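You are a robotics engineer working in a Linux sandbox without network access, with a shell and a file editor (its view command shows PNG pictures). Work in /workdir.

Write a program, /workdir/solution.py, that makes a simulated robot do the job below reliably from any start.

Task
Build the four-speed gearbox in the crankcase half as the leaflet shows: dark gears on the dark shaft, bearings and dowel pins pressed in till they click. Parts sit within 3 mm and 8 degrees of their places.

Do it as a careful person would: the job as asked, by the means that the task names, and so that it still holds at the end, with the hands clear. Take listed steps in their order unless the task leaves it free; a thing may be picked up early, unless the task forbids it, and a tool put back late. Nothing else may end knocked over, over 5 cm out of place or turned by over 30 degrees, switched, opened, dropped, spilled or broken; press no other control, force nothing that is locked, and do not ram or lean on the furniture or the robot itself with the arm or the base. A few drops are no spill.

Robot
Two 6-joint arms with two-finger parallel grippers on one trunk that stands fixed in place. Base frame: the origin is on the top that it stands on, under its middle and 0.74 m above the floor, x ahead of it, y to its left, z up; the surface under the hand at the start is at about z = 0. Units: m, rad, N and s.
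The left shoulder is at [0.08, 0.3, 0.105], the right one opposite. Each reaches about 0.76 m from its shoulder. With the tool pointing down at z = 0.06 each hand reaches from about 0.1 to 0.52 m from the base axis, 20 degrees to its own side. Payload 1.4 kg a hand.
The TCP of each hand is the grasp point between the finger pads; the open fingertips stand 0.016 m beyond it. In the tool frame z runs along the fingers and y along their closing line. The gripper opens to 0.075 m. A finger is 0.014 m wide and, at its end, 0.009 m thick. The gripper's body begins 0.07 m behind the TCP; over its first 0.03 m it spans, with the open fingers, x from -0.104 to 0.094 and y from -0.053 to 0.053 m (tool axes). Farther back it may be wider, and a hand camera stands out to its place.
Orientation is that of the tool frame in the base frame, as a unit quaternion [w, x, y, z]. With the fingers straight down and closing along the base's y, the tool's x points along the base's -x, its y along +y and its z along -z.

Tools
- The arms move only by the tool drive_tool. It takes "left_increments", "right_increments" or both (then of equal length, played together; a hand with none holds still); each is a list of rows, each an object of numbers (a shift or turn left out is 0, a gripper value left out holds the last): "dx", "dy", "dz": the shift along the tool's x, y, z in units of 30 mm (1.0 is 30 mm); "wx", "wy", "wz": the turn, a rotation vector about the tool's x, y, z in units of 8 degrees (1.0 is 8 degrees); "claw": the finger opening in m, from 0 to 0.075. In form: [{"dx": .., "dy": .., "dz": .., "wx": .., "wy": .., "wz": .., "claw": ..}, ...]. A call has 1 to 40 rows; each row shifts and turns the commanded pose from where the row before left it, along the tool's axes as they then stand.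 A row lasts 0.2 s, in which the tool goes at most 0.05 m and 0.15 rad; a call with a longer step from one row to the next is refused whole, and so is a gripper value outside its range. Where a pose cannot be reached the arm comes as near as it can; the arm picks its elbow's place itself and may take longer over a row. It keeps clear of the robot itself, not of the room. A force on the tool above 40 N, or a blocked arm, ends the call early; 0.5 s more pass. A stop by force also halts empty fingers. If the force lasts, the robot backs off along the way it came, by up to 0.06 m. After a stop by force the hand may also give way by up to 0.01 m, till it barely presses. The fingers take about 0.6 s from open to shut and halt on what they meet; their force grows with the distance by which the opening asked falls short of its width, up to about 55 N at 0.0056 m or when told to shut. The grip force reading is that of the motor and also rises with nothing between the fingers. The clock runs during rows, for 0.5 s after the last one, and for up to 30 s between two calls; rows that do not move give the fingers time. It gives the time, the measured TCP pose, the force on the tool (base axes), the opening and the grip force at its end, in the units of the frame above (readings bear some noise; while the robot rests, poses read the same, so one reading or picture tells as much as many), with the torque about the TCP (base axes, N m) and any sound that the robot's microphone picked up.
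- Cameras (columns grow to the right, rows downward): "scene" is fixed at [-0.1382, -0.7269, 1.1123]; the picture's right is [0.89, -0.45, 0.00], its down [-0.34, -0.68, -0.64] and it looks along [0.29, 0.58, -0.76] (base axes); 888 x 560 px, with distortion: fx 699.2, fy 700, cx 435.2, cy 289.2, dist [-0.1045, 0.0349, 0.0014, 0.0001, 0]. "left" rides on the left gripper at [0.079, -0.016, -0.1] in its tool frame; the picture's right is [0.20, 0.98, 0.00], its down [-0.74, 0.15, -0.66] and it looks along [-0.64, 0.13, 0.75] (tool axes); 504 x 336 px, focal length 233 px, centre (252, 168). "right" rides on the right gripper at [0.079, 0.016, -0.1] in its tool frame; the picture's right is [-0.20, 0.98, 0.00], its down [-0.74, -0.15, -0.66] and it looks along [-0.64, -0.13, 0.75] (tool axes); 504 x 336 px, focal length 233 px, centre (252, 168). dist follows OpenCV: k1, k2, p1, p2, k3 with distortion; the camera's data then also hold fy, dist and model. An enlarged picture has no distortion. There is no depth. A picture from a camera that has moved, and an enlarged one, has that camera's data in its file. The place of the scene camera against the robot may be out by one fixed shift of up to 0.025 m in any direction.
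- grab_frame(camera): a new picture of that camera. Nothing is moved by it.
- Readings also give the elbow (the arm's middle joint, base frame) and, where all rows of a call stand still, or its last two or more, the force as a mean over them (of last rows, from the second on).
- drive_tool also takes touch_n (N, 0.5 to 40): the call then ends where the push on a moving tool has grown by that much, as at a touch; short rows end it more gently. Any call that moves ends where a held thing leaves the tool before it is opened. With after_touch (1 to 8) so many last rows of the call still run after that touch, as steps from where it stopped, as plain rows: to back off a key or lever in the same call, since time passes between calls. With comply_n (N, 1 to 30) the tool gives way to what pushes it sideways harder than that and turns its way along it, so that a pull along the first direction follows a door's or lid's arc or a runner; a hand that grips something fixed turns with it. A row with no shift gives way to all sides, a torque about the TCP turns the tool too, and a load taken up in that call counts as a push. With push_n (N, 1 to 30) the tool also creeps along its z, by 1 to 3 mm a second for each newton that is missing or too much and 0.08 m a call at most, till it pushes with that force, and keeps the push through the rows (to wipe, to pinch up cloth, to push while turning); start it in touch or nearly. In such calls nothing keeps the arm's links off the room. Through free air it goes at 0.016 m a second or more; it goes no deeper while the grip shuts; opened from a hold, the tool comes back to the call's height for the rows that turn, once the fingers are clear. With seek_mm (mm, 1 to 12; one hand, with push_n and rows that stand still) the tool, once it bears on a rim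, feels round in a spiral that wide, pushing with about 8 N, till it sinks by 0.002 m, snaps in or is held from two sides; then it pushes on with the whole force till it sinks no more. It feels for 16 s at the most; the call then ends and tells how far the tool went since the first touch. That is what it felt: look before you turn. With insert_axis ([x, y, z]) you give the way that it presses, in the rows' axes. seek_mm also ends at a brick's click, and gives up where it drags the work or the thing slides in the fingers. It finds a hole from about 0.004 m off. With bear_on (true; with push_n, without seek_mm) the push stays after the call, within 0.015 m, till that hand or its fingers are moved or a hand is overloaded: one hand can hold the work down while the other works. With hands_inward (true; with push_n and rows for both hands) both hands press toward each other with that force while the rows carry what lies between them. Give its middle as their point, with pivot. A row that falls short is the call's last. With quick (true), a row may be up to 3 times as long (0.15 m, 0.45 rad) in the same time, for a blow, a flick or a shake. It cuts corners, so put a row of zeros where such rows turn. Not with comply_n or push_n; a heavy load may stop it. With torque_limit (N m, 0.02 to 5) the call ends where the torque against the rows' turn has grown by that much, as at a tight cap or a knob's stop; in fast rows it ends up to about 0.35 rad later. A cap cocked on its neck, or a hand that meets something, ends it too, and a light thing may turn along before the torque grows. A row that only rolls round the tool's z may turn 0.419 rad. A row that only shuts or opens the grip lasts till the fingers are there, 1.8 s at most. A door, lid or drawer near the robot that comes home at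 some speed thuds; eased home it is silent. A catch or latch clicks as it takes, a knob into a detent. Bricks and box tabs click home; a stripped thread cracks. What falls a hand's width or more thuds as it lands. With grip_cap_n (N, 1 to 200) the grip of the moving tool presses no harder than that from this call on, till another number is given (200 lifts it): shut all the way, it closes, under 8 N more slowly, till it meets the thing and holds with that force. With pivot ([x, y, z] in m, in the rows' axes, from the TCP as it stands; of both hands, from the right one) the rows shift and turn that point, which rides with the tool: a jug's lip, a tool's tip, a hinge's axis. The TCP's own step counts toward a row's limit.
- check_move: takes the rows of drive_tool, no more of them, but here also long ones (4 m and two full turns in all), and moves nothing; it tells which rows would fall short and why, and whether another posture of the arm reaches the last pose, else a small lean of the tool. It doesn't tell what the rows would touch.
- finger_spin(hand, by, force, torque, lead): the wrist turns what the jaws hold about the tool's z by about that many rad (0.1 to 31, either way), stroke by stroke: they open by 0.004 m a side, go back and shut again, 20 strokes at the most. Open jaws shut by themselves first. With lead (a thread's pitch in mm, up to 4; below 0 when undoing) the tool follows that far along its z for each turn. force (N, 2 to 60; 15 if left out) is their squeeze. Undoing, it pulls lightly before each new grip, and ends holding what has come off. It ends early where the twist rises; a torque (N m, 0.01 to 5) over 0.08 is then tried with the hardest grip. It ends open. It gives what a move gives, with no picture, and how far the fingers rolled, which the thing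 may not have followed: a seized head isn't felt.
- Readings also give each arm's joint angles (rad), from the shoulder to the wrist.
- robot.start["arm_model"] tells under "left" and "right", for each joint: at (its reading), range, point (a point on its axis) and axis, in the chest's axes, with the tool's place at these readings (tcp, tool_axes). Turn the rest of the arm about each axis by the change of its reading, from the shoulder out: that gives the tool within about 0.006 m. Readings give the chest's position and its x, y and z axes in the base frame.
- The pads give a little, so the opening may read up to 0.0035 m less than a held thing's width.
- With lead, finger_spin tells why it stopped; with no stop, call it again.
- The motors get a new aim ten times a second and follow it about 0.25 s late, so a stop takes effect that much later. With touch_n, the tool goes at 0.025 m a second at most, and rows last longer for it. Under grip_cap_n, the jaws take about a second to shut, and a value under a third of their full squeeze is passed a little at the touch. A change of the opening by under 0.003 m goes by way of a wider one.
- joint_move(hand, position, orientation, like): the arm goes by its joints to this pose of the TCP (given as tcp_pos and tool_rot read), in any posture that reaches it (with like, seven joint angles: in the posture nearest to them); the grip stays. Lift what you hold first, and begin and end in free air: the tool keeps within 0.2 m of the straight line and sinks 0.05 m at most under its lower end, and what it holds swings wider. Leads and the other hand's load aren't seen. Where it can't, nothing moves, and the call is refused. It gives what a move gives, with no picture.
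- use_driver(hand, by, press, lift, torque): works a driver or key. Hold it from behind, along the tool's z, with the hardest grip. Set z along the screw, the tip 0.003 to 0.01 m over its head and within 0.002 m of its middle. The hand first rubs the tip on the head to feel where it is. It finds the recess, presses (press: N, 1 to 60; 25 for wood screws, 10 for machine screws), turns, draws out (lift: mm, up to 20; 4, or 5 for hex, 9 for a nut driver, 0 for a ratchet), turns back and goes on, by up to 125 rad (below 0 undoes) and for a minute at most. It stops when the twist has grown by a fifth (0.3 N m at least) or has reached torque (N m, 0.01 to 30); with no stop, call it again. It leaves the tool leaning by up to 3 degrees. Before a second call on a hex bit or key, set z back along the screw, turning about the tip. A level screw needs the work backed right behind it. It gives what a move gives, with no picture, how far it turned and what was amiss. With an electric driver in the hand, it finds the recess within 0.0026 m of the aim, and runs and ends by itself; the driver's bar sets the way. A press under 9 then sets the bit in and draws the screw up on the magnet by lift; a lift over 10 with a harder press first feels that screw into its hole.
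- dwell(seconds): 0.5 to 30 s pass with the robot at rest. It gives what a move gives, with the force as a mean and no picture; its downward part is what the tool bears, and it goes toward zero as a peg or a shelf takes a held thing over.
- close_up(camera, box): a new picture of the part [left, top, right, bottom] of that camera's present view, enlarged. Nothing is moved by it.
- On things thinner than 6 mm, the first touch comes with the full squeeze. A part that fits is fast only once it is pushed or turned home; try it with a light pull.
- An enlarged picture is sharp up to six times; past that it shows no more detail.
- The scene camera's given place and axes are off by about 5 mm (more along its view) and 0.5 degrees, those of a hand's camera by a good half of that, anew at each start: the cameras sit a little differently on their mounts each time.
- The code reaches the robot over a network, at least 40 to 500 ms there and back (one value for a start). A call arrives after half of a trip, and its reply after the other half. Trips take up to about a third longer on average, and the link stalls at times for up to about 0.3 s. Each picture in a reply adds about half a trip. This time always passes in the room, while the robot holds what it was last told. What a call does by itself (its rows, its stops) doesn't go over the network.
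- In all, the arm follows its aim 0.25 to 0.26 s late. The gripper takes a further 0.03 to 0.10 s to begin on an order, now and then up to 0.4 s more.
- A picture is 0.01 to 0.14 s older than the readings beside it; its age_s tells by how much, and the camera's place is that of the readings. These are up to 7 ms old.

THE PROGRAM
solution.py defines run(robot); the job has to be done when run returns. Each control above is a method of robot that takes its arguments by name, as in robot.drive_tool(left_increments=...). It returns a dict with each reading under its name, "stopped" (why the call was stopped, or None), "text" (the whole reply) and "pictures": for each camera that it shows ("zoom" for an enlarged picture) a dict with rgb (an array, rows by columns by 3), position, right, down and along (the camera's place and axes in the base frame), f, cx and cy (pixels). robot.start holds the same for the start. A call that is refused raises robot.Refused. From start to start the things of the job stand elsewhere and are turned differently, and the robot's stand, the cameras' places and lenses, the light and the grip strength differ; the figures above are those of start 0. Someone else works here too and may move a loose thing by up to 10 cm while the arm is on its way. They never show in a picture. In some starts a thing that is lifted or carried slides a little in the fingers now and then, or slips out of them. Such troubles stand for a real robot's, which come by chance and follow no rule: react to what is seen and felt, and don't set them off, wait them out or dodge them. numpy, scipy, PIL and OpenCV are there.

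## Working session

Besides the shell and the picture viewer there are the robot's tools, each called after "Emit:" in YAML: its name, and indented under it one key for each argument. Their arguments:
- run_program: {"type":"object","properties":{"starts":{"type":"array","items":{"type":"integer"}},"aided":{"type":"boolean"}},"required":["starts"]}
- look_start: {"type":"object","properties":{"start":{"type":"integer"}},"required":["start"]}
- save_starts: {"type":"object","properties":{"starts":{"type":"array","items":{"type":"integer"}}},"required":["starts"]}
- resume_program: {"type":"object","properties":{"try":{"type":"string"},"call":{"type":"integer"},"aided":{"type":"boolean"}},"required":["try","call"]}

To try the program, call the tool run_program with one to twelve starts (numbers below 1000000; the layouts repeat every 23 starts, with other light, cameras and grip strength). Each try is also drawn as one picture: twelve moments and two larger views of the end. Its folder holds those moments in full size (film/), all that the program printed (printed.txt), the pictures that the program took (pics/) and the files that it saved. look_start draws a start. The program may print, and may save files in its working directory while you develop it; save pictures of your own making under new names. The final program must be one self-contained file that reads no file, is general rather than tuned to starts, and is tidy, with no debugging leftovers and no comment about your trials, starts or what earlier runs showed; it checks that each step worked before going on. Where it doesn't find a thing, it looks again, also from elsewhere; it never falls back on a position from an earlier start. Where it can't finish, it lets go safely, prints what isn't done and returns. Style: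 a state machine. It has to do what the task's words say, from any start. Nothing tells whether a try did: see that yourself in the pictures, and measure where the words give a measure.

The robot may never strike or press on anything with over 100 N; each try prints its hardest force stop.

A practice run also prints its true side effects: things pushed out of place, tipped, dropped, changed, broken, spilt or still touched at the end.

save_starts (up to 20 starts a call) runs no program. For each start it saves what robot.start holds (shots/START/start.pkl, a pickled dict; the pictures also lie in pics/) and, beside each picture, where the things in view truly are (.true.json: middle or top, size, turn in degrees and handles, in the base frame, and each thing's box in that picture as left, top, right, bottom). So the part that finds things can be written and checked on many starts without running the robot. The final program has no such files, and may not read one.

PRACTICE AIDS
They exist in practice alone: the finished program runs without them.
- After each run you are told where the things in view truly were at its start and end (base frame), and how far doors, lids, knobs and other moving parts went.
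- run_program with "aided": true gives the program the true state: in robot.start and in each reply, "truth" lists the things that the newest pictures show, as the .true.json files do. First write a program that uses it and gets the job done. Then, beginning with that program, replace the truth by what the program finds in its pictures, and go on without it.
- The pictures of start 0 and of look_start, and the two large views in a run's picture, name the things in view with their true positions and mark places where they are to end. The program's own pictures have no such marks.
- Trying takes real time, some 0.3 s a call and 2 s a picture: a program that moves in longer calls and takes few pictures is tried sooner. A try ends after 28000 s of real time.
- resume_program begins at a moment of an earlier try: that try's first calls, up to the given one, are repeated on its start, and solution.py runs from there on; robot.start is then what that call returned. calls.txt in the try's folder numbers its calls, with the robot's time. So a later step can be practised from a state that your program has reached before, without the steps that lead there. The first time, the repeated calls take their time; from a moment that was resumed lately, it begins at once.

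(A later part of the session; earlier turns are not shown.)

View /workdir/dev/leaflet.png

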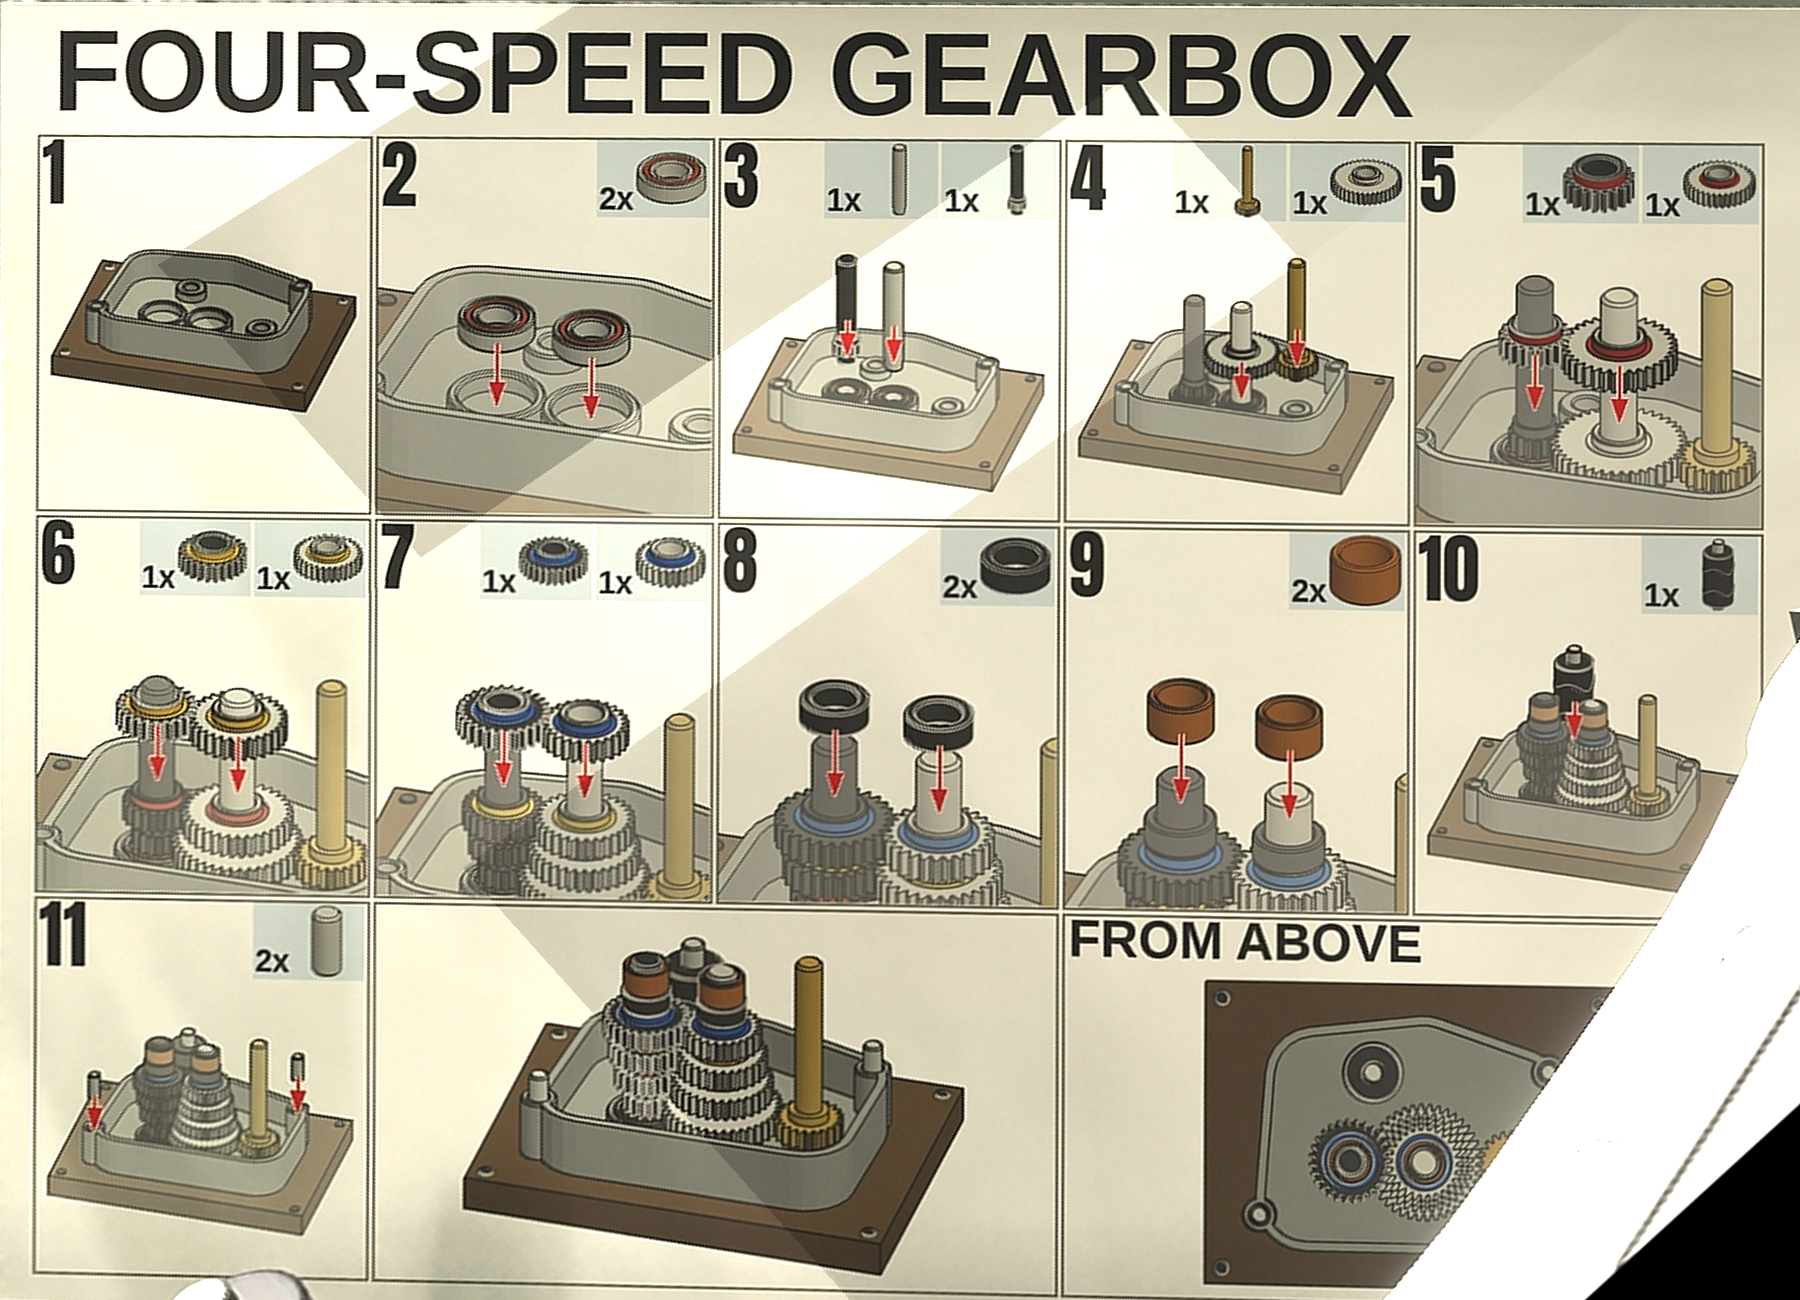

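View /workdir/dev/m1.png

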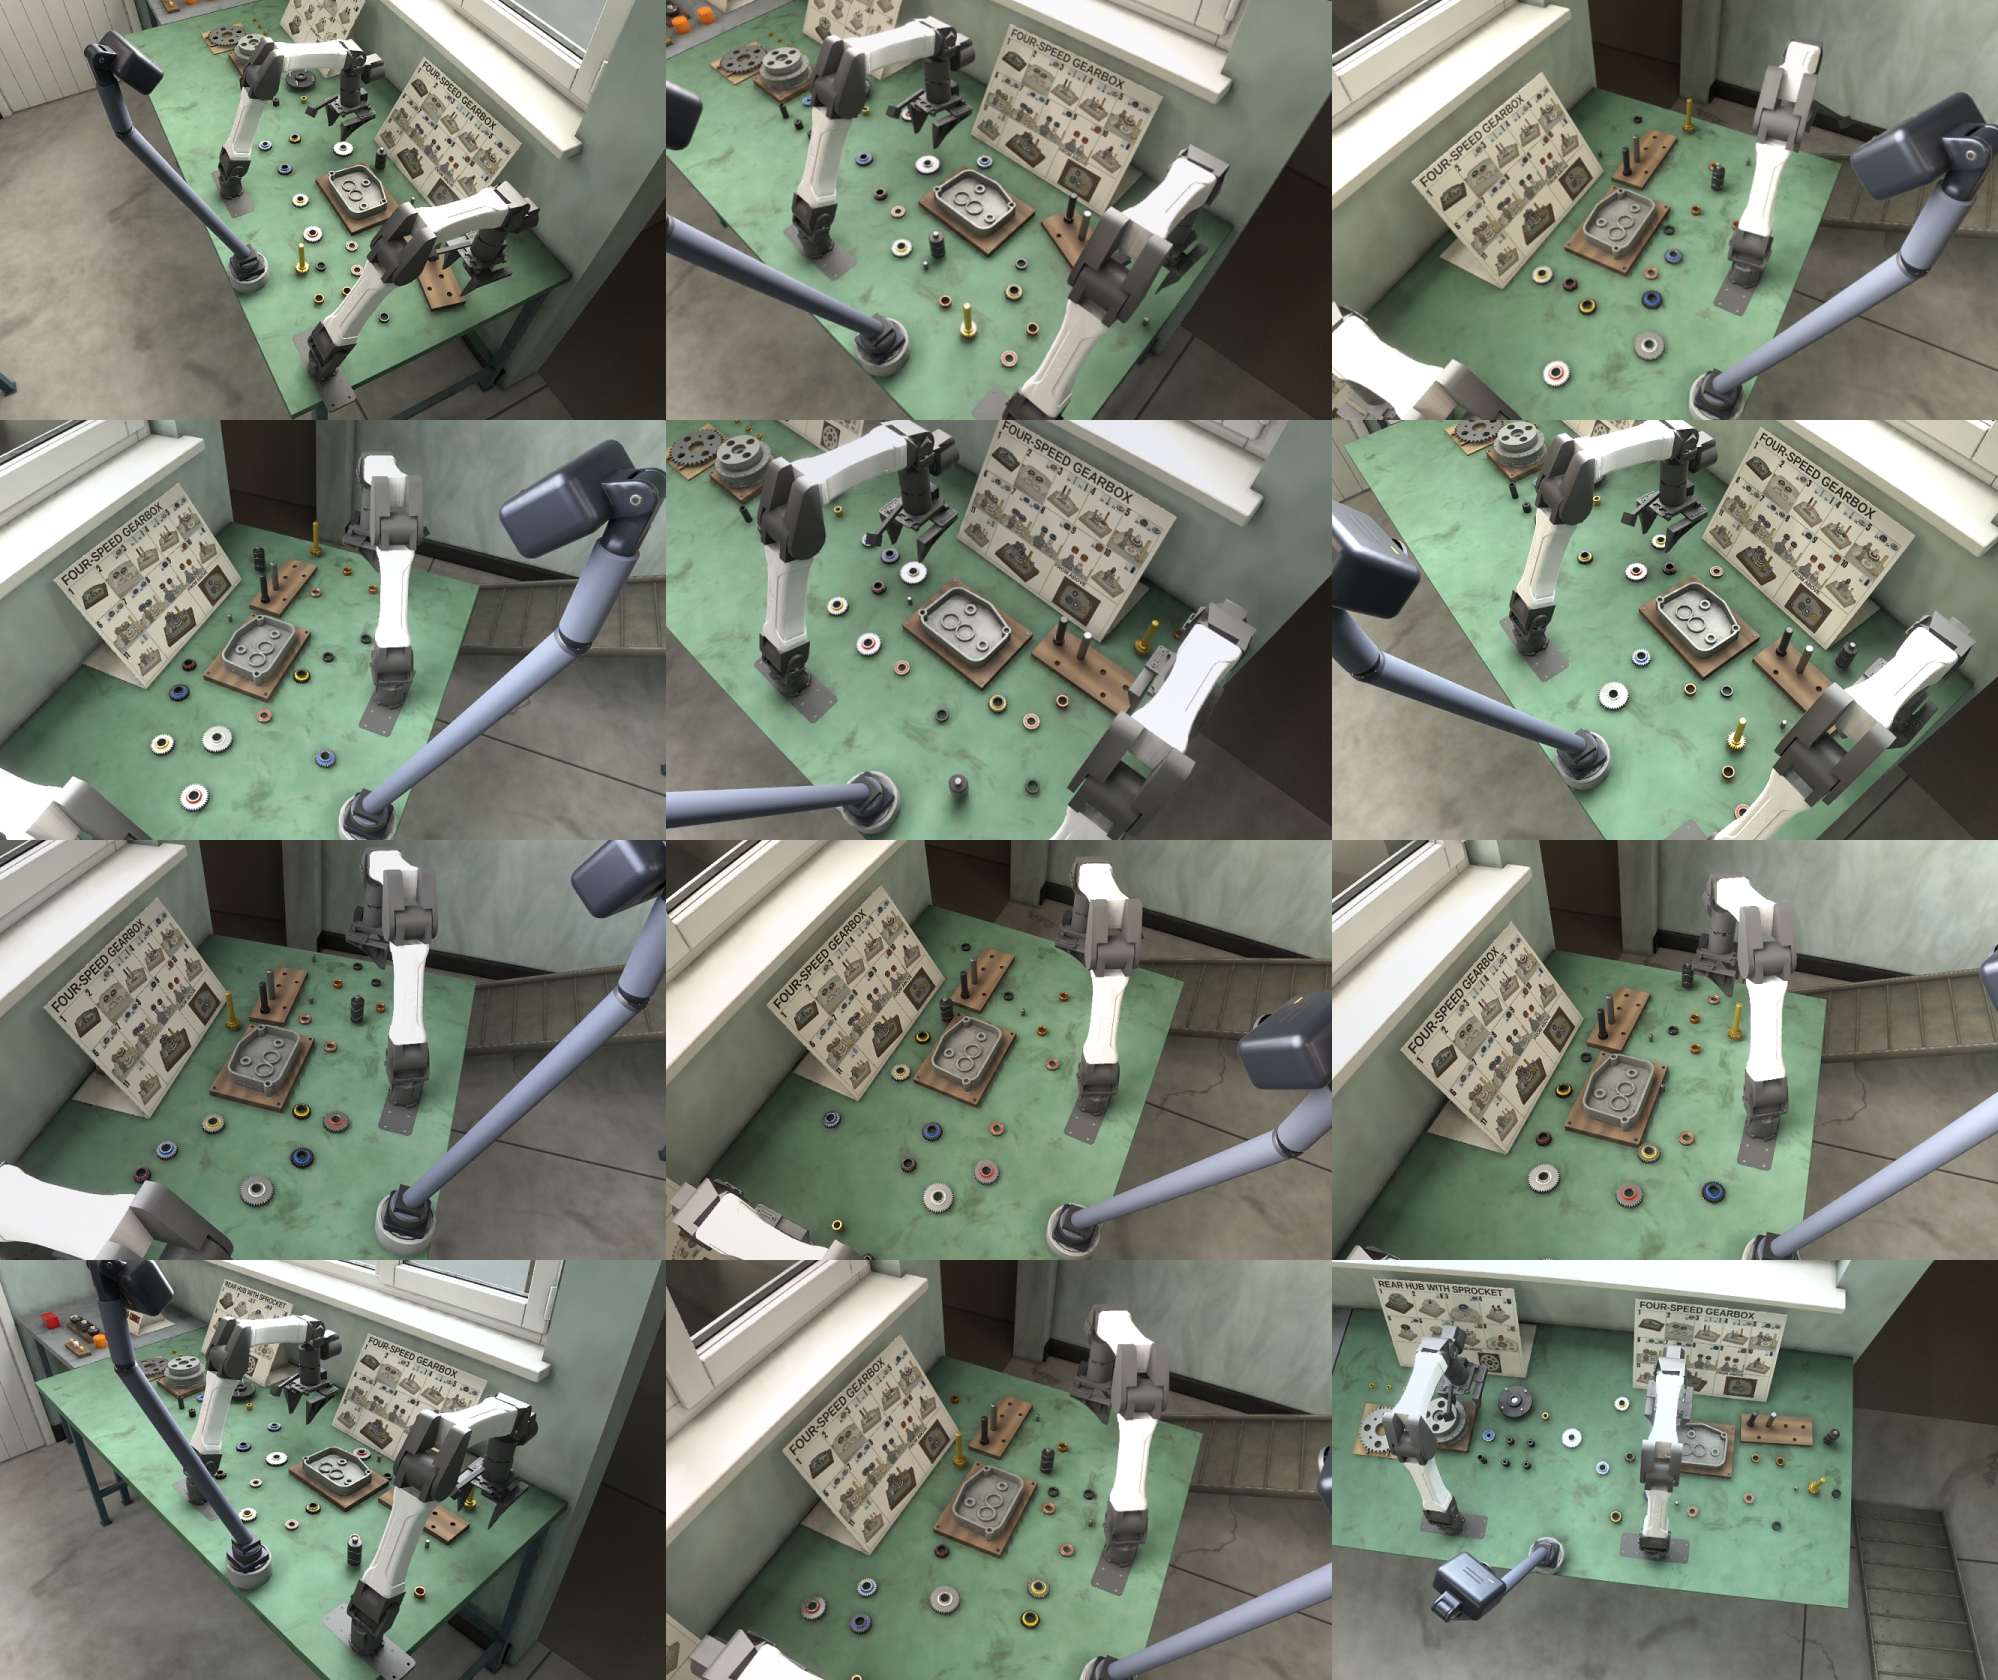

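```bash
cd /workdir; cat > dev/t1.py <<'EOF'
import json,pickle,numpy as np
for i in range(12):
    s=pickle.load(open(f'shots/{i}/start.pkl','rb'))
    print('== start',i, s['left_tcp_pos'],s['right_tcp_pos'], s['pictures']['scene']['position'], s['pictures']['scene']['f'], s['pictures']['left']['f'], s['pictures']['right']['f'], s['pictures']['scene']['rgb'].shape,s['pictures']['left']['rgb'].shape, s['chest position'])
    t=json.load(open(f'shots/{i}/pics/000_scene.true.json'))
    print('; '.join(f"{x['name']} {x['centre'][:2]}" for x in t['things']))
print(s['pictures']['scene'].keys(), s['pictures']['left'].keys())
EOF
python3 dev/t1.py
```

```text
== start 0 [0.3968, 0.2949, 0.1083] [0.398, -0.2949, 0.1217] [-0.1382 -0.7269  1.1123] 699.2 232.7 232.7 (560, 888, 3) (336, 504, 3) [0.0002, -0.0001, 0.105]
dark main shaft [0.454, -0.117]; bright counter shaft [0.442, -0.17]; shift drum [0.491, 0.189]; kick starter shaft [0.128, -0.043]; white-ringed bright gear [0.428, 0.307]; red-ringed bright gear [0.2, 0.047]; red-ringed dark gear [0.488, 0.405]; yellow-ringed bright gear [0.221, 0.172]; yellow-ringed dark gear [0.314, 0.418]; blue-ringed bright gear [0.218, 0.43]; blue-ringed dark gear [0.232, 0.308]; spacer ring [0.245, -0.255]; bronze bush [0.127, -0.142]; spacer ring [0.175, -0.056]; bronze bush [0.198, -0.154]; shaft bearing [0.252, -0.108]
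== start 1 [0.3979, 0.2937, 0.1068] [0.3975, -0.295, 0.1217] [-0.1525 -0.3968  0.9023] 656.4 232.7 232.7 (560, 888, 3) (336, 504, 3) [-0.0, -0.0002, 0.1049]
dark main shaft [0.485, -0.074]; bright counter shaft [0.465, -0.126]; shift drum [0.226, 0.084]; kick starter shaft [0.138, -0.091]; white-ringed bright gear [0.395, 0.299]; red-ringed bright gear [0.498, 0.478]; red-ringed dark gear [0.251, 0.311]; yellow-ringed bright gear [0.181, 0.154]; yellow-ringed dark gear [0.264, -0.1]; blue-ringed bright gear [0.5, 0.199]; blue-ringed dark gear [0.3, 0.437]; spacer ring [0.327, -0.067]; bronze bush [0.224, -0.182]; bronze bush [0.152, -0.012]; shaft bearing [0.148, -0.187]; dowel pin [0.386, -0.341]
== start 2 [0.3984, 0.2951, 0.1209] [0.0843, -0.6397, 0.1265] [-0.0728  0.3845  0.9395] 683.5 232.7 232.7 (560, 888, 3) (336, 504, 3) [0.0, -0.0001, 0.105]
dark main shaft [0.444, -0.455]; bright counter shaft [0.446, -0.51]; shift drum [0.219, -0.521]; kick starter shaft [0.385, -0.704]; white-ringed bright gear [0.167, -0.051]; red-ringed bright gear [0.298, 0.084]; red-ringed dark gear [0.389, -0.103]; yellow-ringed bright gear [0.458, -0.095]; yellow-ringed dark gear [0.326, -0.073]; blue-ringed bright gear [0.222, -0.275]; blue-ringed dark gear [0.213, -0.151]; spacer ring [0.266, -0.34]; bronze bush [0.234, -0.425]; spacer ring [0.535, -0.679]; bronze bush [0.126, -0.424]; shaft bearing [0.246, -0.211]
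== start 3 [0.3977, 0.2948, 0.115] [0.1865, -0.6293, 0.1178] [-0.0681  0.3888  0.8596] 661.5 232.7 232.7 (560, 888, 3) (336, 504, 3) [0.0001, -0.0001, 0.1052]
dark main shaft [0.447, -0.456]; bright counter shaft [0.446, -0.511]; shift drum [0.532, -0.582]; kick starter shaft [0.421, -0.714]; white-ringed bright gear [0.34, -0.053]; red-ringed bright gear [0.311, 0.073]; red-ringed dark gear [0.508, -0.198]; yellow-ringed bright gear [0.434, 0.004]; yellow-ringed dark gear [0.257, -0.274]; blue-ringed bright gear [0.124, -0.103]; blue-ringed dark gear [0.482, -0.122]; spacer ring [0.165, -0.442]; bronze bush [0.212, -0.622]; spacer ring [0.225, -0.351]; bronze bush [0.304, -0.667]; shaft bearing [0.281, -0.143]
== start 4 [0.3973, 0.2949, 0.1145] [0.3981, -0.2952, 0.122] [-0.0078 -0.2854  0.9219] 664.3 232.7 232.7 (560, 888, 3) (336, 504, 3) [-0.0, -0.0002, 0.105]
dark main shaft [0.476, -0.053]; bright counter shaft [0.477, -0.108]; shift drum [0.119, -0.101]; kick starter shaft [0.581, -0.193]; white-ringed bright gear [0.409, 0.305]; red-ringed bright gear [0.217, 0.245]; red-ringed dark gear [0.329, 0.335]; yellow-ringed bright gear [0.236, 0.368]; yellow-ringed dark gear [0.292, -0.043]; blue-ringed bright gear [0.411, 0.454]; blue-ringed dark gear [0.409, 0.382]; spacer ring [0.203, 0.022]; bronze bush [0.376, -0.137]; spacer ring [0.21, -0.195]; bronze bush [0.663, -0.238]; shaft bearing [0.224, 0.153]
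== start 5 [0.3984, 0.2941, 0.1166] [0.3986, -0.2948, 0.1222] [-0.1044 -0.3487  0.9357] 679.1 232.7 232.7 (560, 888, 3) (336, 504, 3) [-0.0, -0.0001, 0.105]
dark main shaft [0.462, -0.058]; bright counter shaft [0.462, -0.113]; shift drum [0.553, -0.156]; kick starter shaft [0.253, -0.145]; white-ringed bright gear [0.125, 0.083]; red-ringed bright gear [0.357, 0.317]; red-ringed dark gear [0.425, 0.276]; yellow-ringed bright gear [0.464, 0.359]; yellow-ringed dark gear [0.286, 0.433]; blue-ringed bright gear [0.224, 0.12]; spacer ring [0.498, -0.294]; bronze bush [0.256, -0.004]; spacer ring [0.313, -0.052]; bronze bush [0.2, -0.181]; shaft bearing [0.172, -0.254]; dowel pin [0.35, -0.177]
== start 6 [0.3975, 0.294, 0.1159] [0.1868, -0.6302, 0.1181] [0.0209 0.4527 0.8527] 699.2 232.7 232.7 (560, 888, 3) (336, 504, 3) [0.0001, -0.0002, 0.1049]
dark main shaft [0.44, -0.457]; bright counter shaft [0.443, -0.512]; shift drum [0.218, -0.504]; kick starter shaft [0.498, -0.393]; white-ringed bright gear [0.27, 0.008]; red-ringed bright gear [0.178, -0.188]; red-ringed dark gear [0.488, 0.045]; yellow-ringed bright gear [0.412, -0.107]; yellow-ringed dark gear [0.253, -0.192]; blue-ringed bright gear [0.47, -0.02]; blue-ringed dark gear [0.215, -0.085]; spacer ring [0.208, -0.67]; bronze bush [0.172, -0.566]; spacer ring [0.274, -0.727]; bronze bush [0.302, -0.629]; shaft bearing [0.252, -0.396]
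== start 7 [0.3971, 0.2946, 0.1147] [0.1868, -0.6301, 0.1172] [0.0257 0.3153 0.994 ] 674.1 232.7 232.7 (560, 888, 3) (336, 504, 3) [-0.0002, 0.0, 0.1051]
dark main shaft [0.462, -0.458]; bright counter shaft [0.462, -0.513]; shift drum [0.472, -0.379]; kick starter shaft [0.139, -0.613]; white-ringed bright gear [0.27, 0.042]; red-ringed bright gear [0.206, -0.048]; red-ringed dark gear [0.361, 0.006]; yellow-ringed bright gear [0.496, -0.188]; yellow-ringed dark gear [0.5, -0.301]; blue-ringed bright gear [0.573, -0.014]; blue-ringed dark gear [0.354, -0.084]; spacer ring [0.363, -0.513]; bronze bush [0.239, -0.44]; spacer ring [0.551, -0.636]; bronze bush [0.23, -0.57]; shaft bearing [0.228, -0.148]
== start 8 [0.3981, 0.2952, 0.1146] [0.1867, -0.629, 0.1182] [0.0808 0.3839 0.9084] 699.2 232.7 232.7 (560, 888, 3) (336, 504, 3) [0.0, 0.0001, 0.105]
dark main shaft [0.469, -0.449]; bright counter shaft [0.467, -0.504]; shift drum [0.323, -0.708]; kick starter shaft [0.165, -0.553]; white-ringed bright gear [0.448, -0.057]; red-ringed bright gear [0.277, -0.072]; red-ringed dark gear [0.488, -0.142]; yellow-ringed bright gear [0.269, -0.172]; yellow-ringed dark gear [0.498, -0.274]; blue-ringed bright gear [0.368, 0.108]; blue-ringed dark gear [0.125, -0.122]; spacer ring [0.488, -0.383]; bronze bush [0.246, -0.48]; spacer ring [0.314, -0.529]; bronze bush [0.272, -0.583]; shaft bearing [0.241, -0.672]
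== start 9 [0.3974, 0.2948, 0.1164] [0.3974, -0.2943, 0.1235] [-0.3969 -0.6937  0.8638] 699.2 232.7 232.7 (560, 888, 3) (336, 504, 3) [-0.0, -0.0, 0.105]
dark main shaft [0.441, -0.055]; bright counter shaft [0.442, -0.11]; shift drum [0.186, -0.139]; kick starter shaft [0.537, -0.2]; white-ringed bright gear [0.306, 0.292]; red-ringed bright gear [0.501, 0.145]; red-ringed dark gear [0.147, 0.339]; yellow-ringed bright gear [0.104, 0.153]; yellow-ringed dark gear [0.242, 0.062]; blue-ringed bright gear [0.407, 0.431]; blue-ringed dark gear [0.274, 0.408]; spacer ring [0.476, 0.023]; bronze bush [0.237, -0.09]; bronze bush [0.224, -0.297]; shaft bearing [0.196, 0.243]; dowel pin [0.347, -0.218]
== start 10 [0.3968, 0.2947, 0.1137] [0.1866, -0.6282, 0.1181] [0.0535 0.3856 0.9877] 699.2 232.7 232.7 (560, 888, 3) (336, 504, 3) [-0.0, 0.0, 0.105]
dark main shaft [0.465, -0.47]; bright counter shaft [0.465, -0.525]; shift drum [0.291, -0.457]; kick starter shaft [0.494, -0.388]; white-ringed bright gear [0.353, -0.04]; red-ringed bright gear [0.586, 0.092]; red-ringed dark gear [0.413, -0.141]; yellow-ringed bright gear [0.189, -0.145]; yellow-ringed dark gear [0.179, -0.073]; blue-ringed bright gear [0.511, 0.005]; blue-ringed dark gear [0.48, 0.077]; spacer ring [0.17, -0.429]; bronze bush [0.279, -0.547]; spacer ring [0.25, -0.4]; bronze bush [0.614, -0.594]; shaft bearing [0.243, -0.349]
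== start 11 [0.3984, 0.2943, 0.1146] [0.398, -0.2948, 0.122] [-0.1263 -0.3161  1.5148] 699.2 232.7 232.7 (560, 888, 3) (336, 504, 3) [0.0001, 0.0001, 0.1051]
dark main shaft [0.468, -0.546]; bright counter shaft [0.471, -0.601]; shift drum [0.446, -0.79]; kick starter shaft [0.289, -0.75]; white-ringed bright gear [0.361, -0.011]; red-ringed bright gear [0.502, -0.333]; red-ringed dark gear [0.322, -0.194]; yellow-ringed bright gear [0.489, -0.147]; yellow-ringed dark gear [0.137, -0.177]; blue-ringed bright gear [0.279, -0.118]; blue-ringed dark gear [0.216, -0.272]; spacer ring [0.165, -0.646]; bronze bush [0.36, -0.645]; spacer ring [0.283, -0.821]; bronze bush [0.361, -0.57]; shaft bearing [0.178, -0.397]
dict_keys(['position', 'right', 'down', 'along', 'f', 'cx', 'cy', 'fy', 'dist', 'model', 'age_s', 'rgb']) dict_keys(['position', 'right', 'down', 'along', 'f', 'cx', 'cy', 'age_s', 'rgb'])
```

View /workdir/shots/11/pics/000_scene.png

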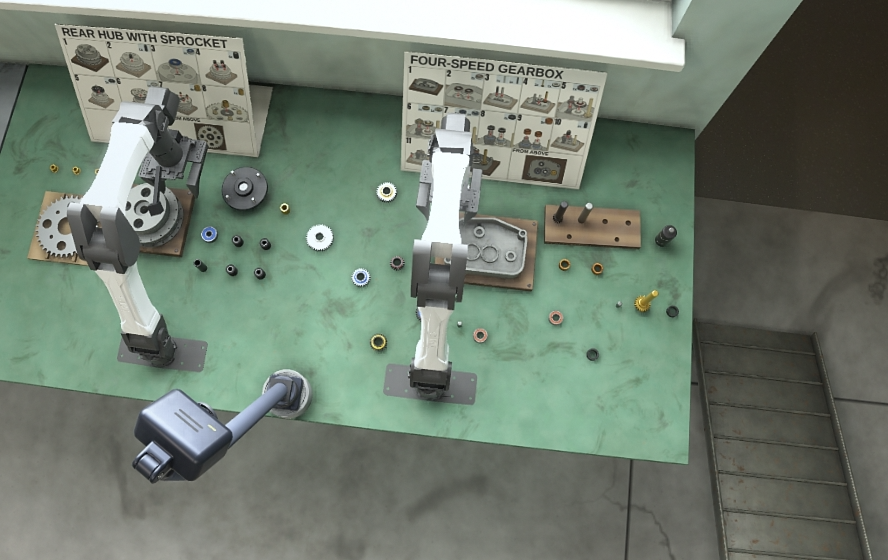

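```bash
cd /workdir; cat > solution.py <<'EOF'
import numpy as np, pickle, time
from scipy.spatial.transform import Rotation as Rot
def q2R(q): return Rot.from_quat([q[1],q[2],q[3],q[0]]).as_matrix()
LOG=[]
def show(tag,r,h='left'):
    LOG.append((tag,{k:v for k,v in r.items() if k!='pictures'}))
    R=q2R(r[h+'_tool_rot']); R0=np.diag([-1,1,-1.])
    print(tag,'t',r['time_s'],r[h+'_tcp_pos'],np.round(Rot.from_matrix(R@R0.T).as_rotvec(degrees=True),2),'F',r[h+'_wrist_force'],'q',r[h+'_joint angles'],r['stopped'],list(r['pictures']))
def run(robot):
    show('start',robot.start)
    r=robot.drive_tool(left_increments=[{}]); print(r['text']); show('zero',r)
    r=robot.drive_tool(left_increments=[{}]); show('zero',r)
    r=robot.drive_tool(left_increments=[{'dz':-1}]*2); show('up60',r)
    r=robot.drive_tool(left_increments=[{}]); show('zero',r)
    for i in range(8):
        r=robot.drive_tool(left_increments=[{'dy':-1/30}]); show('y-1',r)
    for i in range(8):
        r=robot.drive_tool(left_increments=[{'dy':1/30}]); show('y+1',r)
    for i in range(6):
        r=robot.drive_tool(left_increments=[{'dx':1/30}]); show('x-1',r)
    for i in range(8):
        r=robot.drive_tool(left_increments=[{'dx':-1/30}]); show('x+1',r)
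    r=robot.check_move(left_increments=[{'dx':-10}]); print(r)
    r=robot.drive_tool(left_increments=[{'dy':-1,'dx':0.3}]*6); show('tocase',r)
    r=robot.dwell(seconds=1); print(r['text']); show('dwell',r)
    r=robot.grab_frame(camera='left'); print(r['text'], r.keys())
    r=robot.close_up(camera='left',box=[126,20,378,188])
    r=robot.close_up(camera='scene',box=[400,120,560,260])
    r=robot.joint_move(hand='right',position=[0.3,-0.45,0.25],orientation=[0,0,1,0]); print(r['text']); show('jm',r,'right')
    r=robot.grab_frame(camera='scene')
    pickle.dump(LOG,open('log.pkl','wb'))
EOF
```

```text
(no output)
```

Emit:
run_program:
  starts: [0]

```text
start 0: the program crashed; ended at 40 s after 41 calls; force stops 0; side effects: none; picture: runs/003_start0/film.png
truly, at the start (base frame, m): dark main shaft middle [0.454, -0.117, 0.054], turned -103.0 degrees; bright counter shaft middle [0.442, -0.17, 0.054], turned -103.0 degrees; shift drum middle [0.491, 0.189, 0.041], turned 25.0 degrees; kick starter shaft middle [0.128, -0.043, 0.055], turned -97.0 degrees; white-ringed bright gear middle [0.428, 0.307, 0.008], turned 132.0 degrees; red-ringed bright gear middle [0.2, 0.047, 0.008], turned -175.0 degrees; red-ringed dark gear middle [0.488, 0.405, 0.008], turned -76.0 degrees; yellow-ringed bright gear middle [0.221, 0.172, 0.008], turned -97.0 degrees; yellow-ringed dark gear middle [0.314, 0.418, 0.008], turned 12.0 degrees; blue-ringed bright gear middle [0.218, 0.43, 0.008], turned -145.0 degrees; blue-ringed dark gear middle [0.232, 0.308, 0.008], turned -35.0 degrees; spacer ring middle [0.245, -0.255, 0.005], turned 31.0 degrees; bronze bush middle [0.127, -0.142, 0.007], turned 177.0 degrees; spacer ring middle [0.175, -0.056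, 0.005], turned 90.0 degrees; bronze bush middle [0.198, -0.154, 0.007], turned -169.0 degrees; shaft bearing middle [0.252, -0.108, 0.005], turned -18.0 degrees
truly, at the end (base frame, m): dark main shaft middle [0.454, -0.117, 0.054], turned -103.0 degrees; bright counter shaft middle [0.442, -0.17, 0.054], turned -103.0 degrees; shift drum middle [0.491, 0.189, 0.041], turned 25.0 degrees; kick starter shaft middle [0.128, -0.043, 0.055], turned -97.0 degrees; white-ringed bright gear middle [0.428, 0.307, 0.008], turned 132.0 degrees; red-ringed bright gear middle [0.2, 0.047, 0.008], turned -175.0 degrees; red-ringed dark gear middle [0.488, 0.405, 0.008], turned -76.0 degrees; yellow-ringed bright gear middle [0.221, 0.172, 0.008], turned -97.0 degrees; yellow-ringed dark gear middle [0.314, 0.418, 0.008], turned 12.0 degrees; blue-ringed bright gear middle [0.218, 0.43, 0.008], turned -145.0 degrees; blue-ringed dark gear middle [0.232, 0.308, 0.008], turned -35.0 degrees; spacer ring middle [0.245, -0.255, 0.005], turned 31.0 degrees; bronze bush middle [0.127, -0.142, 0.007], turned 177.0 degrees; spacer ring middle [0.175, -0.056, 0.005], turned 90.0 degrees; bronze bush middle [0.198, -0.154, 0.007], turned -169.0 degrees; shaft bearing middle [0.252, -0.108, 0.005], turned -18.0 degrees
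0.442, 0.0, 1.182, 1.532, 1.56, 0.017] None []
x+1 t 33.2 [0.3952, 0.2944, 0.1525] [-0.57  0.34  0.34] F [-2.6, -1.1, -1.9] q [0.009, 0.445, 0.0, 1.171, 1.534, 1.56, 0.017] None []
x+1 t 34.2 [0.3955, 0.2945, 0.1524] [-0.57  0.34  0.34] F [-2.2, -0.2, -0.1] q [0.009, 0.445, 0.0, 1.171, 1.532, 1.56, 0.017] None []
{'stopped': None, 'text': 'left hand would fall short: row 1 (row 1: joint 4 at its end (1 is at the shoulder); short by 0.298 m and 0.0 rad; no clear posture reaches the last pose from here)', 'left hand would fall short': 'row 1 (row 1: joint 4 at its end (1 is at the shoulder); short by 0.298 m and 0.0 rad; no clear posture reaches the last pose from here)', 'pictures': {}}
tocase t 36.5 [0.3438, 0.1174, 0.1553] [-1.15 -0.11 -1.15] F [-2.3, 1.3, -1.6] q [0.503, 0.41, 0.0, 1.206, 1.513, 1.553, 0.483] None []
time_s: 38.3
left_tcp_pos: [0.3435, 0.1161, 0.1548]
left_tool_rot: [-0.001, 0.001, 1.0, -0.01]
left_wrist_force: [-2.9, 1.5, -1.5]
left_mean force: [-2.47, 1.29, -1.5]
left_wrist_torque: [-0.01, -0.02, -0.05]
left_gripper_width: 0.0747
left_grasp_force: 0.1
left_joint angles: [0.504, 0.414, 0.0, 1.206, 1.515, 1.553, 0.503]
left_elbow: [0.1686, 0.2359, 0.3484]
right_tcp_pos: [0.398, -0.2948, 0.1216]
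right_tool_rot: [-0.011, 0.003, 1.0, 0.006]
right_wrist_force: [0.7, -1.1, -0.5]
right_mean force: [-0.31, -0.11, 0.0]
right_wrist_torque: [0.02, -0.05, -0.01]
right_gripper_width: 0.075
right_grasp_force: 0.1
right_joint angles: [0.007, 0.452, 0.0, 1.285, 1.424, 1.559, 0.014]
right_elbow: [0.195, -0.3009, 0.34]
chest position: [0.0002, -0.0001, 0.105]
chest axes: [[1.0, 0.0, 0.0], [0.0, 1.0, 0.0], [0.0, 0.0, 1.0]]
dwell t 38.3 [0.3435, 0.1161, 0.1548] [-1.15  0.11 -0.11] F [-2.9, 1.5, -1.5] q [0.504, 0.414, 0.0, 1.206, 1.515, 1.553, 0.503] None []
taken dict_keys(['stopped', 'text', 'taken', 'pictures'])
Traceback (most recent call last):
  File "solution.py", line 29, in run
    r=robot.joint_move(hand='right',position=[0.3,-0.45,0.25],orientation=[0,0,1,0]); print(r['text']); show('jm',r,'right')
Refused: it found no way there; nothing moved
```

```bash
cd /workdir; d=$(ls -d runs/* | tail -1); echo $d; cat $d/printed.txt; ls $d $d/pics
```

```text
runs/003_start0
start t 0.0 [0.3968, 0.2949, 0.1083] [-0.57  0.69  0.34] F [-0.2, 0.2, -0.5] q [0.009, 0.436, 0.0, 1.36, 1.358, 1.56, 0.012] None ['scene', 'right', 'left']
time_s: 0.9
left_tcp_pos: [0.3968, 0.2947, 0.1083]
left_tool_rot: [-0.006, -0.002, 1.0, -0.005]
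left_wrist_force: [-0.1, 0.2, -0.8]
left_mean force: [-0.06, -0.1, 0.05]
left_wrist_torque: [0.06, 0.01, -0.01]
left_gripper_width: 0.0747
left_grasp_force: 0.0
left_joint angles: [0.009, 0.436, 0.0, 1.36, 1.358, 1.56, 0.014]
left_elbow: [0.1906, 0.2977, 0.3428]
right_tcp_pos: [0.398, -0.2946, 0.1216]
right_tool_rot: [-0.011, 0.003, 1.0, 0.006]
right_wrist_force: [0.7, 0.0, -0.9]
right_mean force: [-0.03, -0.01, 0.04]
right_wrist_torque: [0.0, 0.02, 0.0]
right_gripper_width: 0.075
right_grasp_force: 0.0
right_joint angles: [0.009, 0.452, 0.0, 1.285, 1.424, 1.559, 0.014]
right_elbow: [0.197, -0.3007, 0.3423]
left joints allow a turn about the tool's z of: [2.094, -2.094]
chest position: [0.0002, -0.0001, 0.105]
chest axes: [[1.0, 0.0, 0.0], [0.0, 1.0, 0.0], [0.0, 0.0, 1.0]]
zero t 0.9 [0.3968, 0.2947, 0.1083] [-0.57  0.69  0.23] F [-0.1, 0.2, -0.8] q [0.009, 0.436, 0.0, 1.36, 1.358, 1.56, 0.014] None []
zero t 1.9 [0.3968, 0.2947, 0.1083] [-0.57  0.69  0.23] F [-0.7, 0.4, -0.5] q [0.009, 0.436, 0.0, 1.36, 1.358, 1.56, 0.014] None []
up60 t 3.2 [0.3983, 0.2947, 0.1528] [-0.57 -0.57  0.23] F [-2.1, 0.9, -0.6] q [0.009, 0.44, 0.0, 1.173, 1.518, 1.56, 0.012] None []
zero t 4.2 [0.3956, 0.2946, 0.1532] [-0.57  0.    0.23] F [-3.2, 0.6, -1.3] q [0.009, 0.44, 0.0, 1.173, 1.529, 1.56, 0.012] None []
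y-1 t 5.2 [0.3957, 0.2942, 0.1532] [-0.57  0.    0.23] F [-2.1, 0.4, -1.6] q [0.01, 0.44, 0.0, 1.173, 1.529, 1.56, 0.014] None []
y-1 t 6.2 [0.3951, 0.2939, 0.1533] [-0.57  0.23  0.11] F [-3.2, -0.4, -1.8] q [0.01, 0.44, 0.0, 1.173, 1.532, 1.56, 0.014] None []
y-1 t 7.2 [0.3949, 0.2937, 0.1534] [-0.57  0.23  0.11] F [-2.5, -0.5, -1.7] q [0.012, 0.44, 0.0, 1.173, 1.534, 1.56, 0.014] None []
y-1 t 8.2 [0.3949, 0.2934, 0.1534] [-0.57  0.23  0.11] F [-1.9, -0.5, -1.1] q [0.012, 0.44, 0.0, 1.171, 1.532, 1.56, 0.014] None []
y-1 t 9.2 [0.3951, 0.2933, 0.1534] [-0.57  0.23  0.11] F [-3.4, 0.8, -1.1] q [0.012, 0.44, 0.0, 1.171, 1.532, 1.56, 0.014] None []
y-1 t 10.2 [0.395, 0.2922, 0.1534] [-0.57  0.23  0.11] F [-2.2, 0.4, -0.4] q [0.016, 0.442, 0.0, 1.171, 1.532, 1.56, 0.016] None []
y-1 t 11.2 [0.3951, 0.2916, 0.1536] [-0.57  0.23  0.11] F [-1.9, 0.2, -0.8] q [0.017, 0.442, 0.0, 1.171, 1.532, 1.56, 0.019] None []
y-1 t 12.2 [0.3951, 0.2899, 0.1535] [-0.57  0.23  0.  ] F [-2.0, -0.7, -0.1] q [0.021, 0.442, 0.0, 1.171, 1.532, 1.56, 0.023] None []
y+1 t 13.2 [0.3952, 0.2898, 0.1535] [-0.57  0.23  0.11] F [-1.2, 0.2, -1.2] q [0.023, 0.442, 0.0, 1.171, 1.532, 1.56, 0.023] None []
y+1 t 14.1 [0.3952, 0.2899, 0.1535] [-0.57  0.23  0.11] F [-2.2, -0.2, -0.8] q [0.021, 0.442, 0.0, 1.171, 1.532, 1.56, 0.023] None []
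y+1 t 15.2 [0.3952, 0.2908, 0.1535] [-0.57  0.23  0.23] F [-1.7, -0.8, -0.3] q [0.019, 0.442, 0.0, 1.171, 1.532, 1.56, 0.023] None []
y+1 t 16.2 [0.3952, 0.2911, 0.1535] [-0.57  0.23  0.34] F [-2.1, 0.1, -0.3] q [0.017, 0.442, 0.0, 1.169, 1.532, 1.56, 0.023] None []
y+1 t 17.2 [0.3953, 0.2913, 0.1535] [-0.57  0.23  0.34] F [-1.7, -0.2, -1.6] q [0.017, 0.442, 0.0, 1.169, 1.532, 1.56, 0.023] None []
y+1 t 18.3 [0.3953, 0.2914, 0.1535] [-0.57  0.23  0.34] F [-3.2, 0.7, -0.8] q [0.017, 0.442, 0.0, 1.169, 1.532, 1.56, 0.023] None []
y+1 t 19.3 [0.3954, 0.2915, 0.1535] [-0.57  0.23  0.34] F [-2.2, -0.6, -1.8] q [0.016, 0.442, 0.0, 1.169, 1.532, 1.56, 0.023] None []
y+1 t 20.2 [0.3956, 0.2933, 0.1535] [-0.57  0.23  0.46] F [-2.1, -0.8, -1.2] q [0.012, 0.442, 0.0, 1.169, 1.532, 1.56, 0.021] None []
x-1 t 21.2 [0.3955, 0.2933, 0.1536] [-0.57  0.23  0.46] F [-1.8, -0.1, -1.0] q [0.012, 0.442, 0.0, 1.169, 1.532, 1.56, 0.019] None []
x-1 t 22.2 [0.3955, 0.2934, 0.1535] [-0.57  0.23  0.46] F [0.2, -0.5, 0.9] q [0.012, 0.442, 0.0, 1.169, 1.532, 1.56, 0.019] None []
x-1 t 23.2 [0.3955, 0.2935, 0.1535] [-0.57  0.11  0.46] F [-0.3, -0.8, 0.7] q [0.012, 0.442, 0.0, 1.169, 1.532, 1.56, 0.019] None []
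x-1 t 24.2 [0.3955, 0.2936, 0.1535] [-0.57  0.11  0.46] F [1.7, 0.1, 0.2] q [0.012, 0.442, 0.0, 1.171, 1.532, 1.56, 0.019] None []
x-1 t 25.2 [0.3942, 0.2935, 0.1522] [-0.57  0.46  0.34] F [1.3, -1.2, 0.7] q [0.012, 0.44, 0.0, 1.178, 1.532, 1.56, 0.019] None []
x-1 t 26.3 [0.3926, 0.2939, 0.1506] [-0.57  0.92  0.46] F [1.6, 0.1, 1.0] q [0.01, 0.44, 0.0, 1.187, 1.531, 1.56, 0.017] None []
x+1 t 27.3 [0.3926, 0.2941, 0.1506] [-0.57  0.92  0.46] F [1.7, -0.4, 0.8] q [0.01, 0.44, 0.0, 1.187, 1.531, 1.56, 0.017] None []
x+1 t 28.3 [0.3926, 0.2942, 0.1505] [-0.57  1.03  0.46] F [1.4, -0.5, 0.9] q [0.01, 0.44, 0.0, 1.187, 1.532, 1.56, 0.017] None []
x+1 t 29.3 [0.3926, 0.2944, 0.1505] [-0.57  1.03  0.46] F [-0.8, -0.7, 0.0] q [0.01, 0.442, 0.0, 1.185, 1.532, 1.56, 0.017] None []
x+1 t 30.2 [0.3927, 0.2944, 0.1505] [-0.57  1.03  0.46] F [-0.8, 0.5, -1.1] q [0.01, 0.442, 0.0, 1.185, 1.532, 1.56, 0.017] None []
x+1 t 31.2 [0.3927, 0.2944, 0.1506] [-0.57  1.03  0.46] F [-1.4, -0.3, -1.5] q [0.01, 0.442, 0.0, 1.185, 1.532, 1.56, 0.017] None []
x+1 t 32.2 [0.3932, 0.2943, 0.1512] [-0.57  0.92  0.46] F [-3.0, 0.3, -1.4] q [0.01, 0.442, 0.0, 1.182, 1.532, 1.56, 0.017] None []
x+1 t 33.2 [0.3952, 0.2944, 0.1525] [-0.57  0.34  0.34] F [-2.6, -1.1, -1.9] q [0.009, 0.445, 0.0, 1.171, 1.534, 1.56, 0.017] None []
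x+1 t 34.2 [0.3955, 0.2945, 0.1524] [-0.57  0.34  0.34] F [-2.2, -0.2, -0.1] q [0.009, 0.445, 0.0, 1.171, 1.532, 1.56, 0.017] None []
{'stopped': None, 'text': 'left hand would fall short: row 1 (row 1: joint 4 at its end (1 is at the shoulder); short by 0.298 m and 0.0 rad; no clear posture reaches the last pose from here)', 'left hand would fall short': 'row 1 (row 1: joint 4 at its end (1 is at the shoulder); short by 0.298 m and 0.0 rad; no clear posture reaches the last pose from here)', 'pictures': {}}
tocase t 36.5 [0.3438, 0.1174, 0.1553] [-1.15 -0.11 -1.15] F [-2.3, 1.3, -1.6] q [0.503, 0.41, 0.0, 1.206, 1.513, 1.553, 0.483] None []
time_s: 38.3
left_tcp_pos: [0.3435, 0.1161, 0.1548]
left_tool_rot: [-0.001, 0.001, 1.0, -0.01]
left_wrist_force: [-2.9, 1.5, -1.5]
left_mean force: [-2.47, 1.29, -1.5]
left_wrist_torque: [-0.01, -0.02, -0.05]
left_gripper_width: 0.0747
left_grasp_force: 0.1
left_joint angles: [0.504, 0.414, 0.0, 1.206, 1.515, 1.553, 0.503]
left_elbow: [0.1686, 0.2359, 0.3484]
right_tcp_pos: [0.398, -0.2948, 0.1216]
right_tool_rot: [-0.011, 0.003, 1.0, 0.006]
right_wrist_force: [0.7, -1.1, -0.5]
right_mean force: [-0.31, -0.11, 0.0]
right_wrist_torque: [0.02, -0.05, -0.01]
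right_gripper_width: 0.075
right_grasp_force: 0.1
right_joint angles: [0.007, 0.452, 0.0, 1.285, 1.424, 1.559, 0.014]
right_elbow: [0.195, -0.3009, 0.34]
chest position: [0.0002, -0.0001, 0.105]
chest axes: [[1.0, 0.0, 0.0], [0.0, 1.0, 0.0], [0.0, 0.0, 1.0]]
dwell t 38.3 [0.3435, 0.1161, 0.1548] [-1.15  0.11 -0.11] F [-2.9, 1.5, -1.5] q [0.504, 0.414, 0.0, 1.206, 1.515, 1.553, 0.503] None []
taken dict_keys(['stopped', 'text', 'taken', 'pictures'])
Traceback (most recent call last):
  File "solution.py", line 29, in run
    r=robot.joint_move(hand='right',position=[0.3,-0.45,0.25],orientation=[0,0,1,0]); print(r['text']); show('jm',r,'right')
Refused: it found no way there; nothing moved
runs/003_start0:
calls.txt
film
film.png
pics
printed.txt
solution.py

runs/003_start0/pics:
000_left.json
000_left.png
000_right.json
000_right.png
000_scene.json
000_scene.png
044_left.json
044_left.png
045_zoom.json
045_zoom.png
046_zoom.json
046_zoom.png
```

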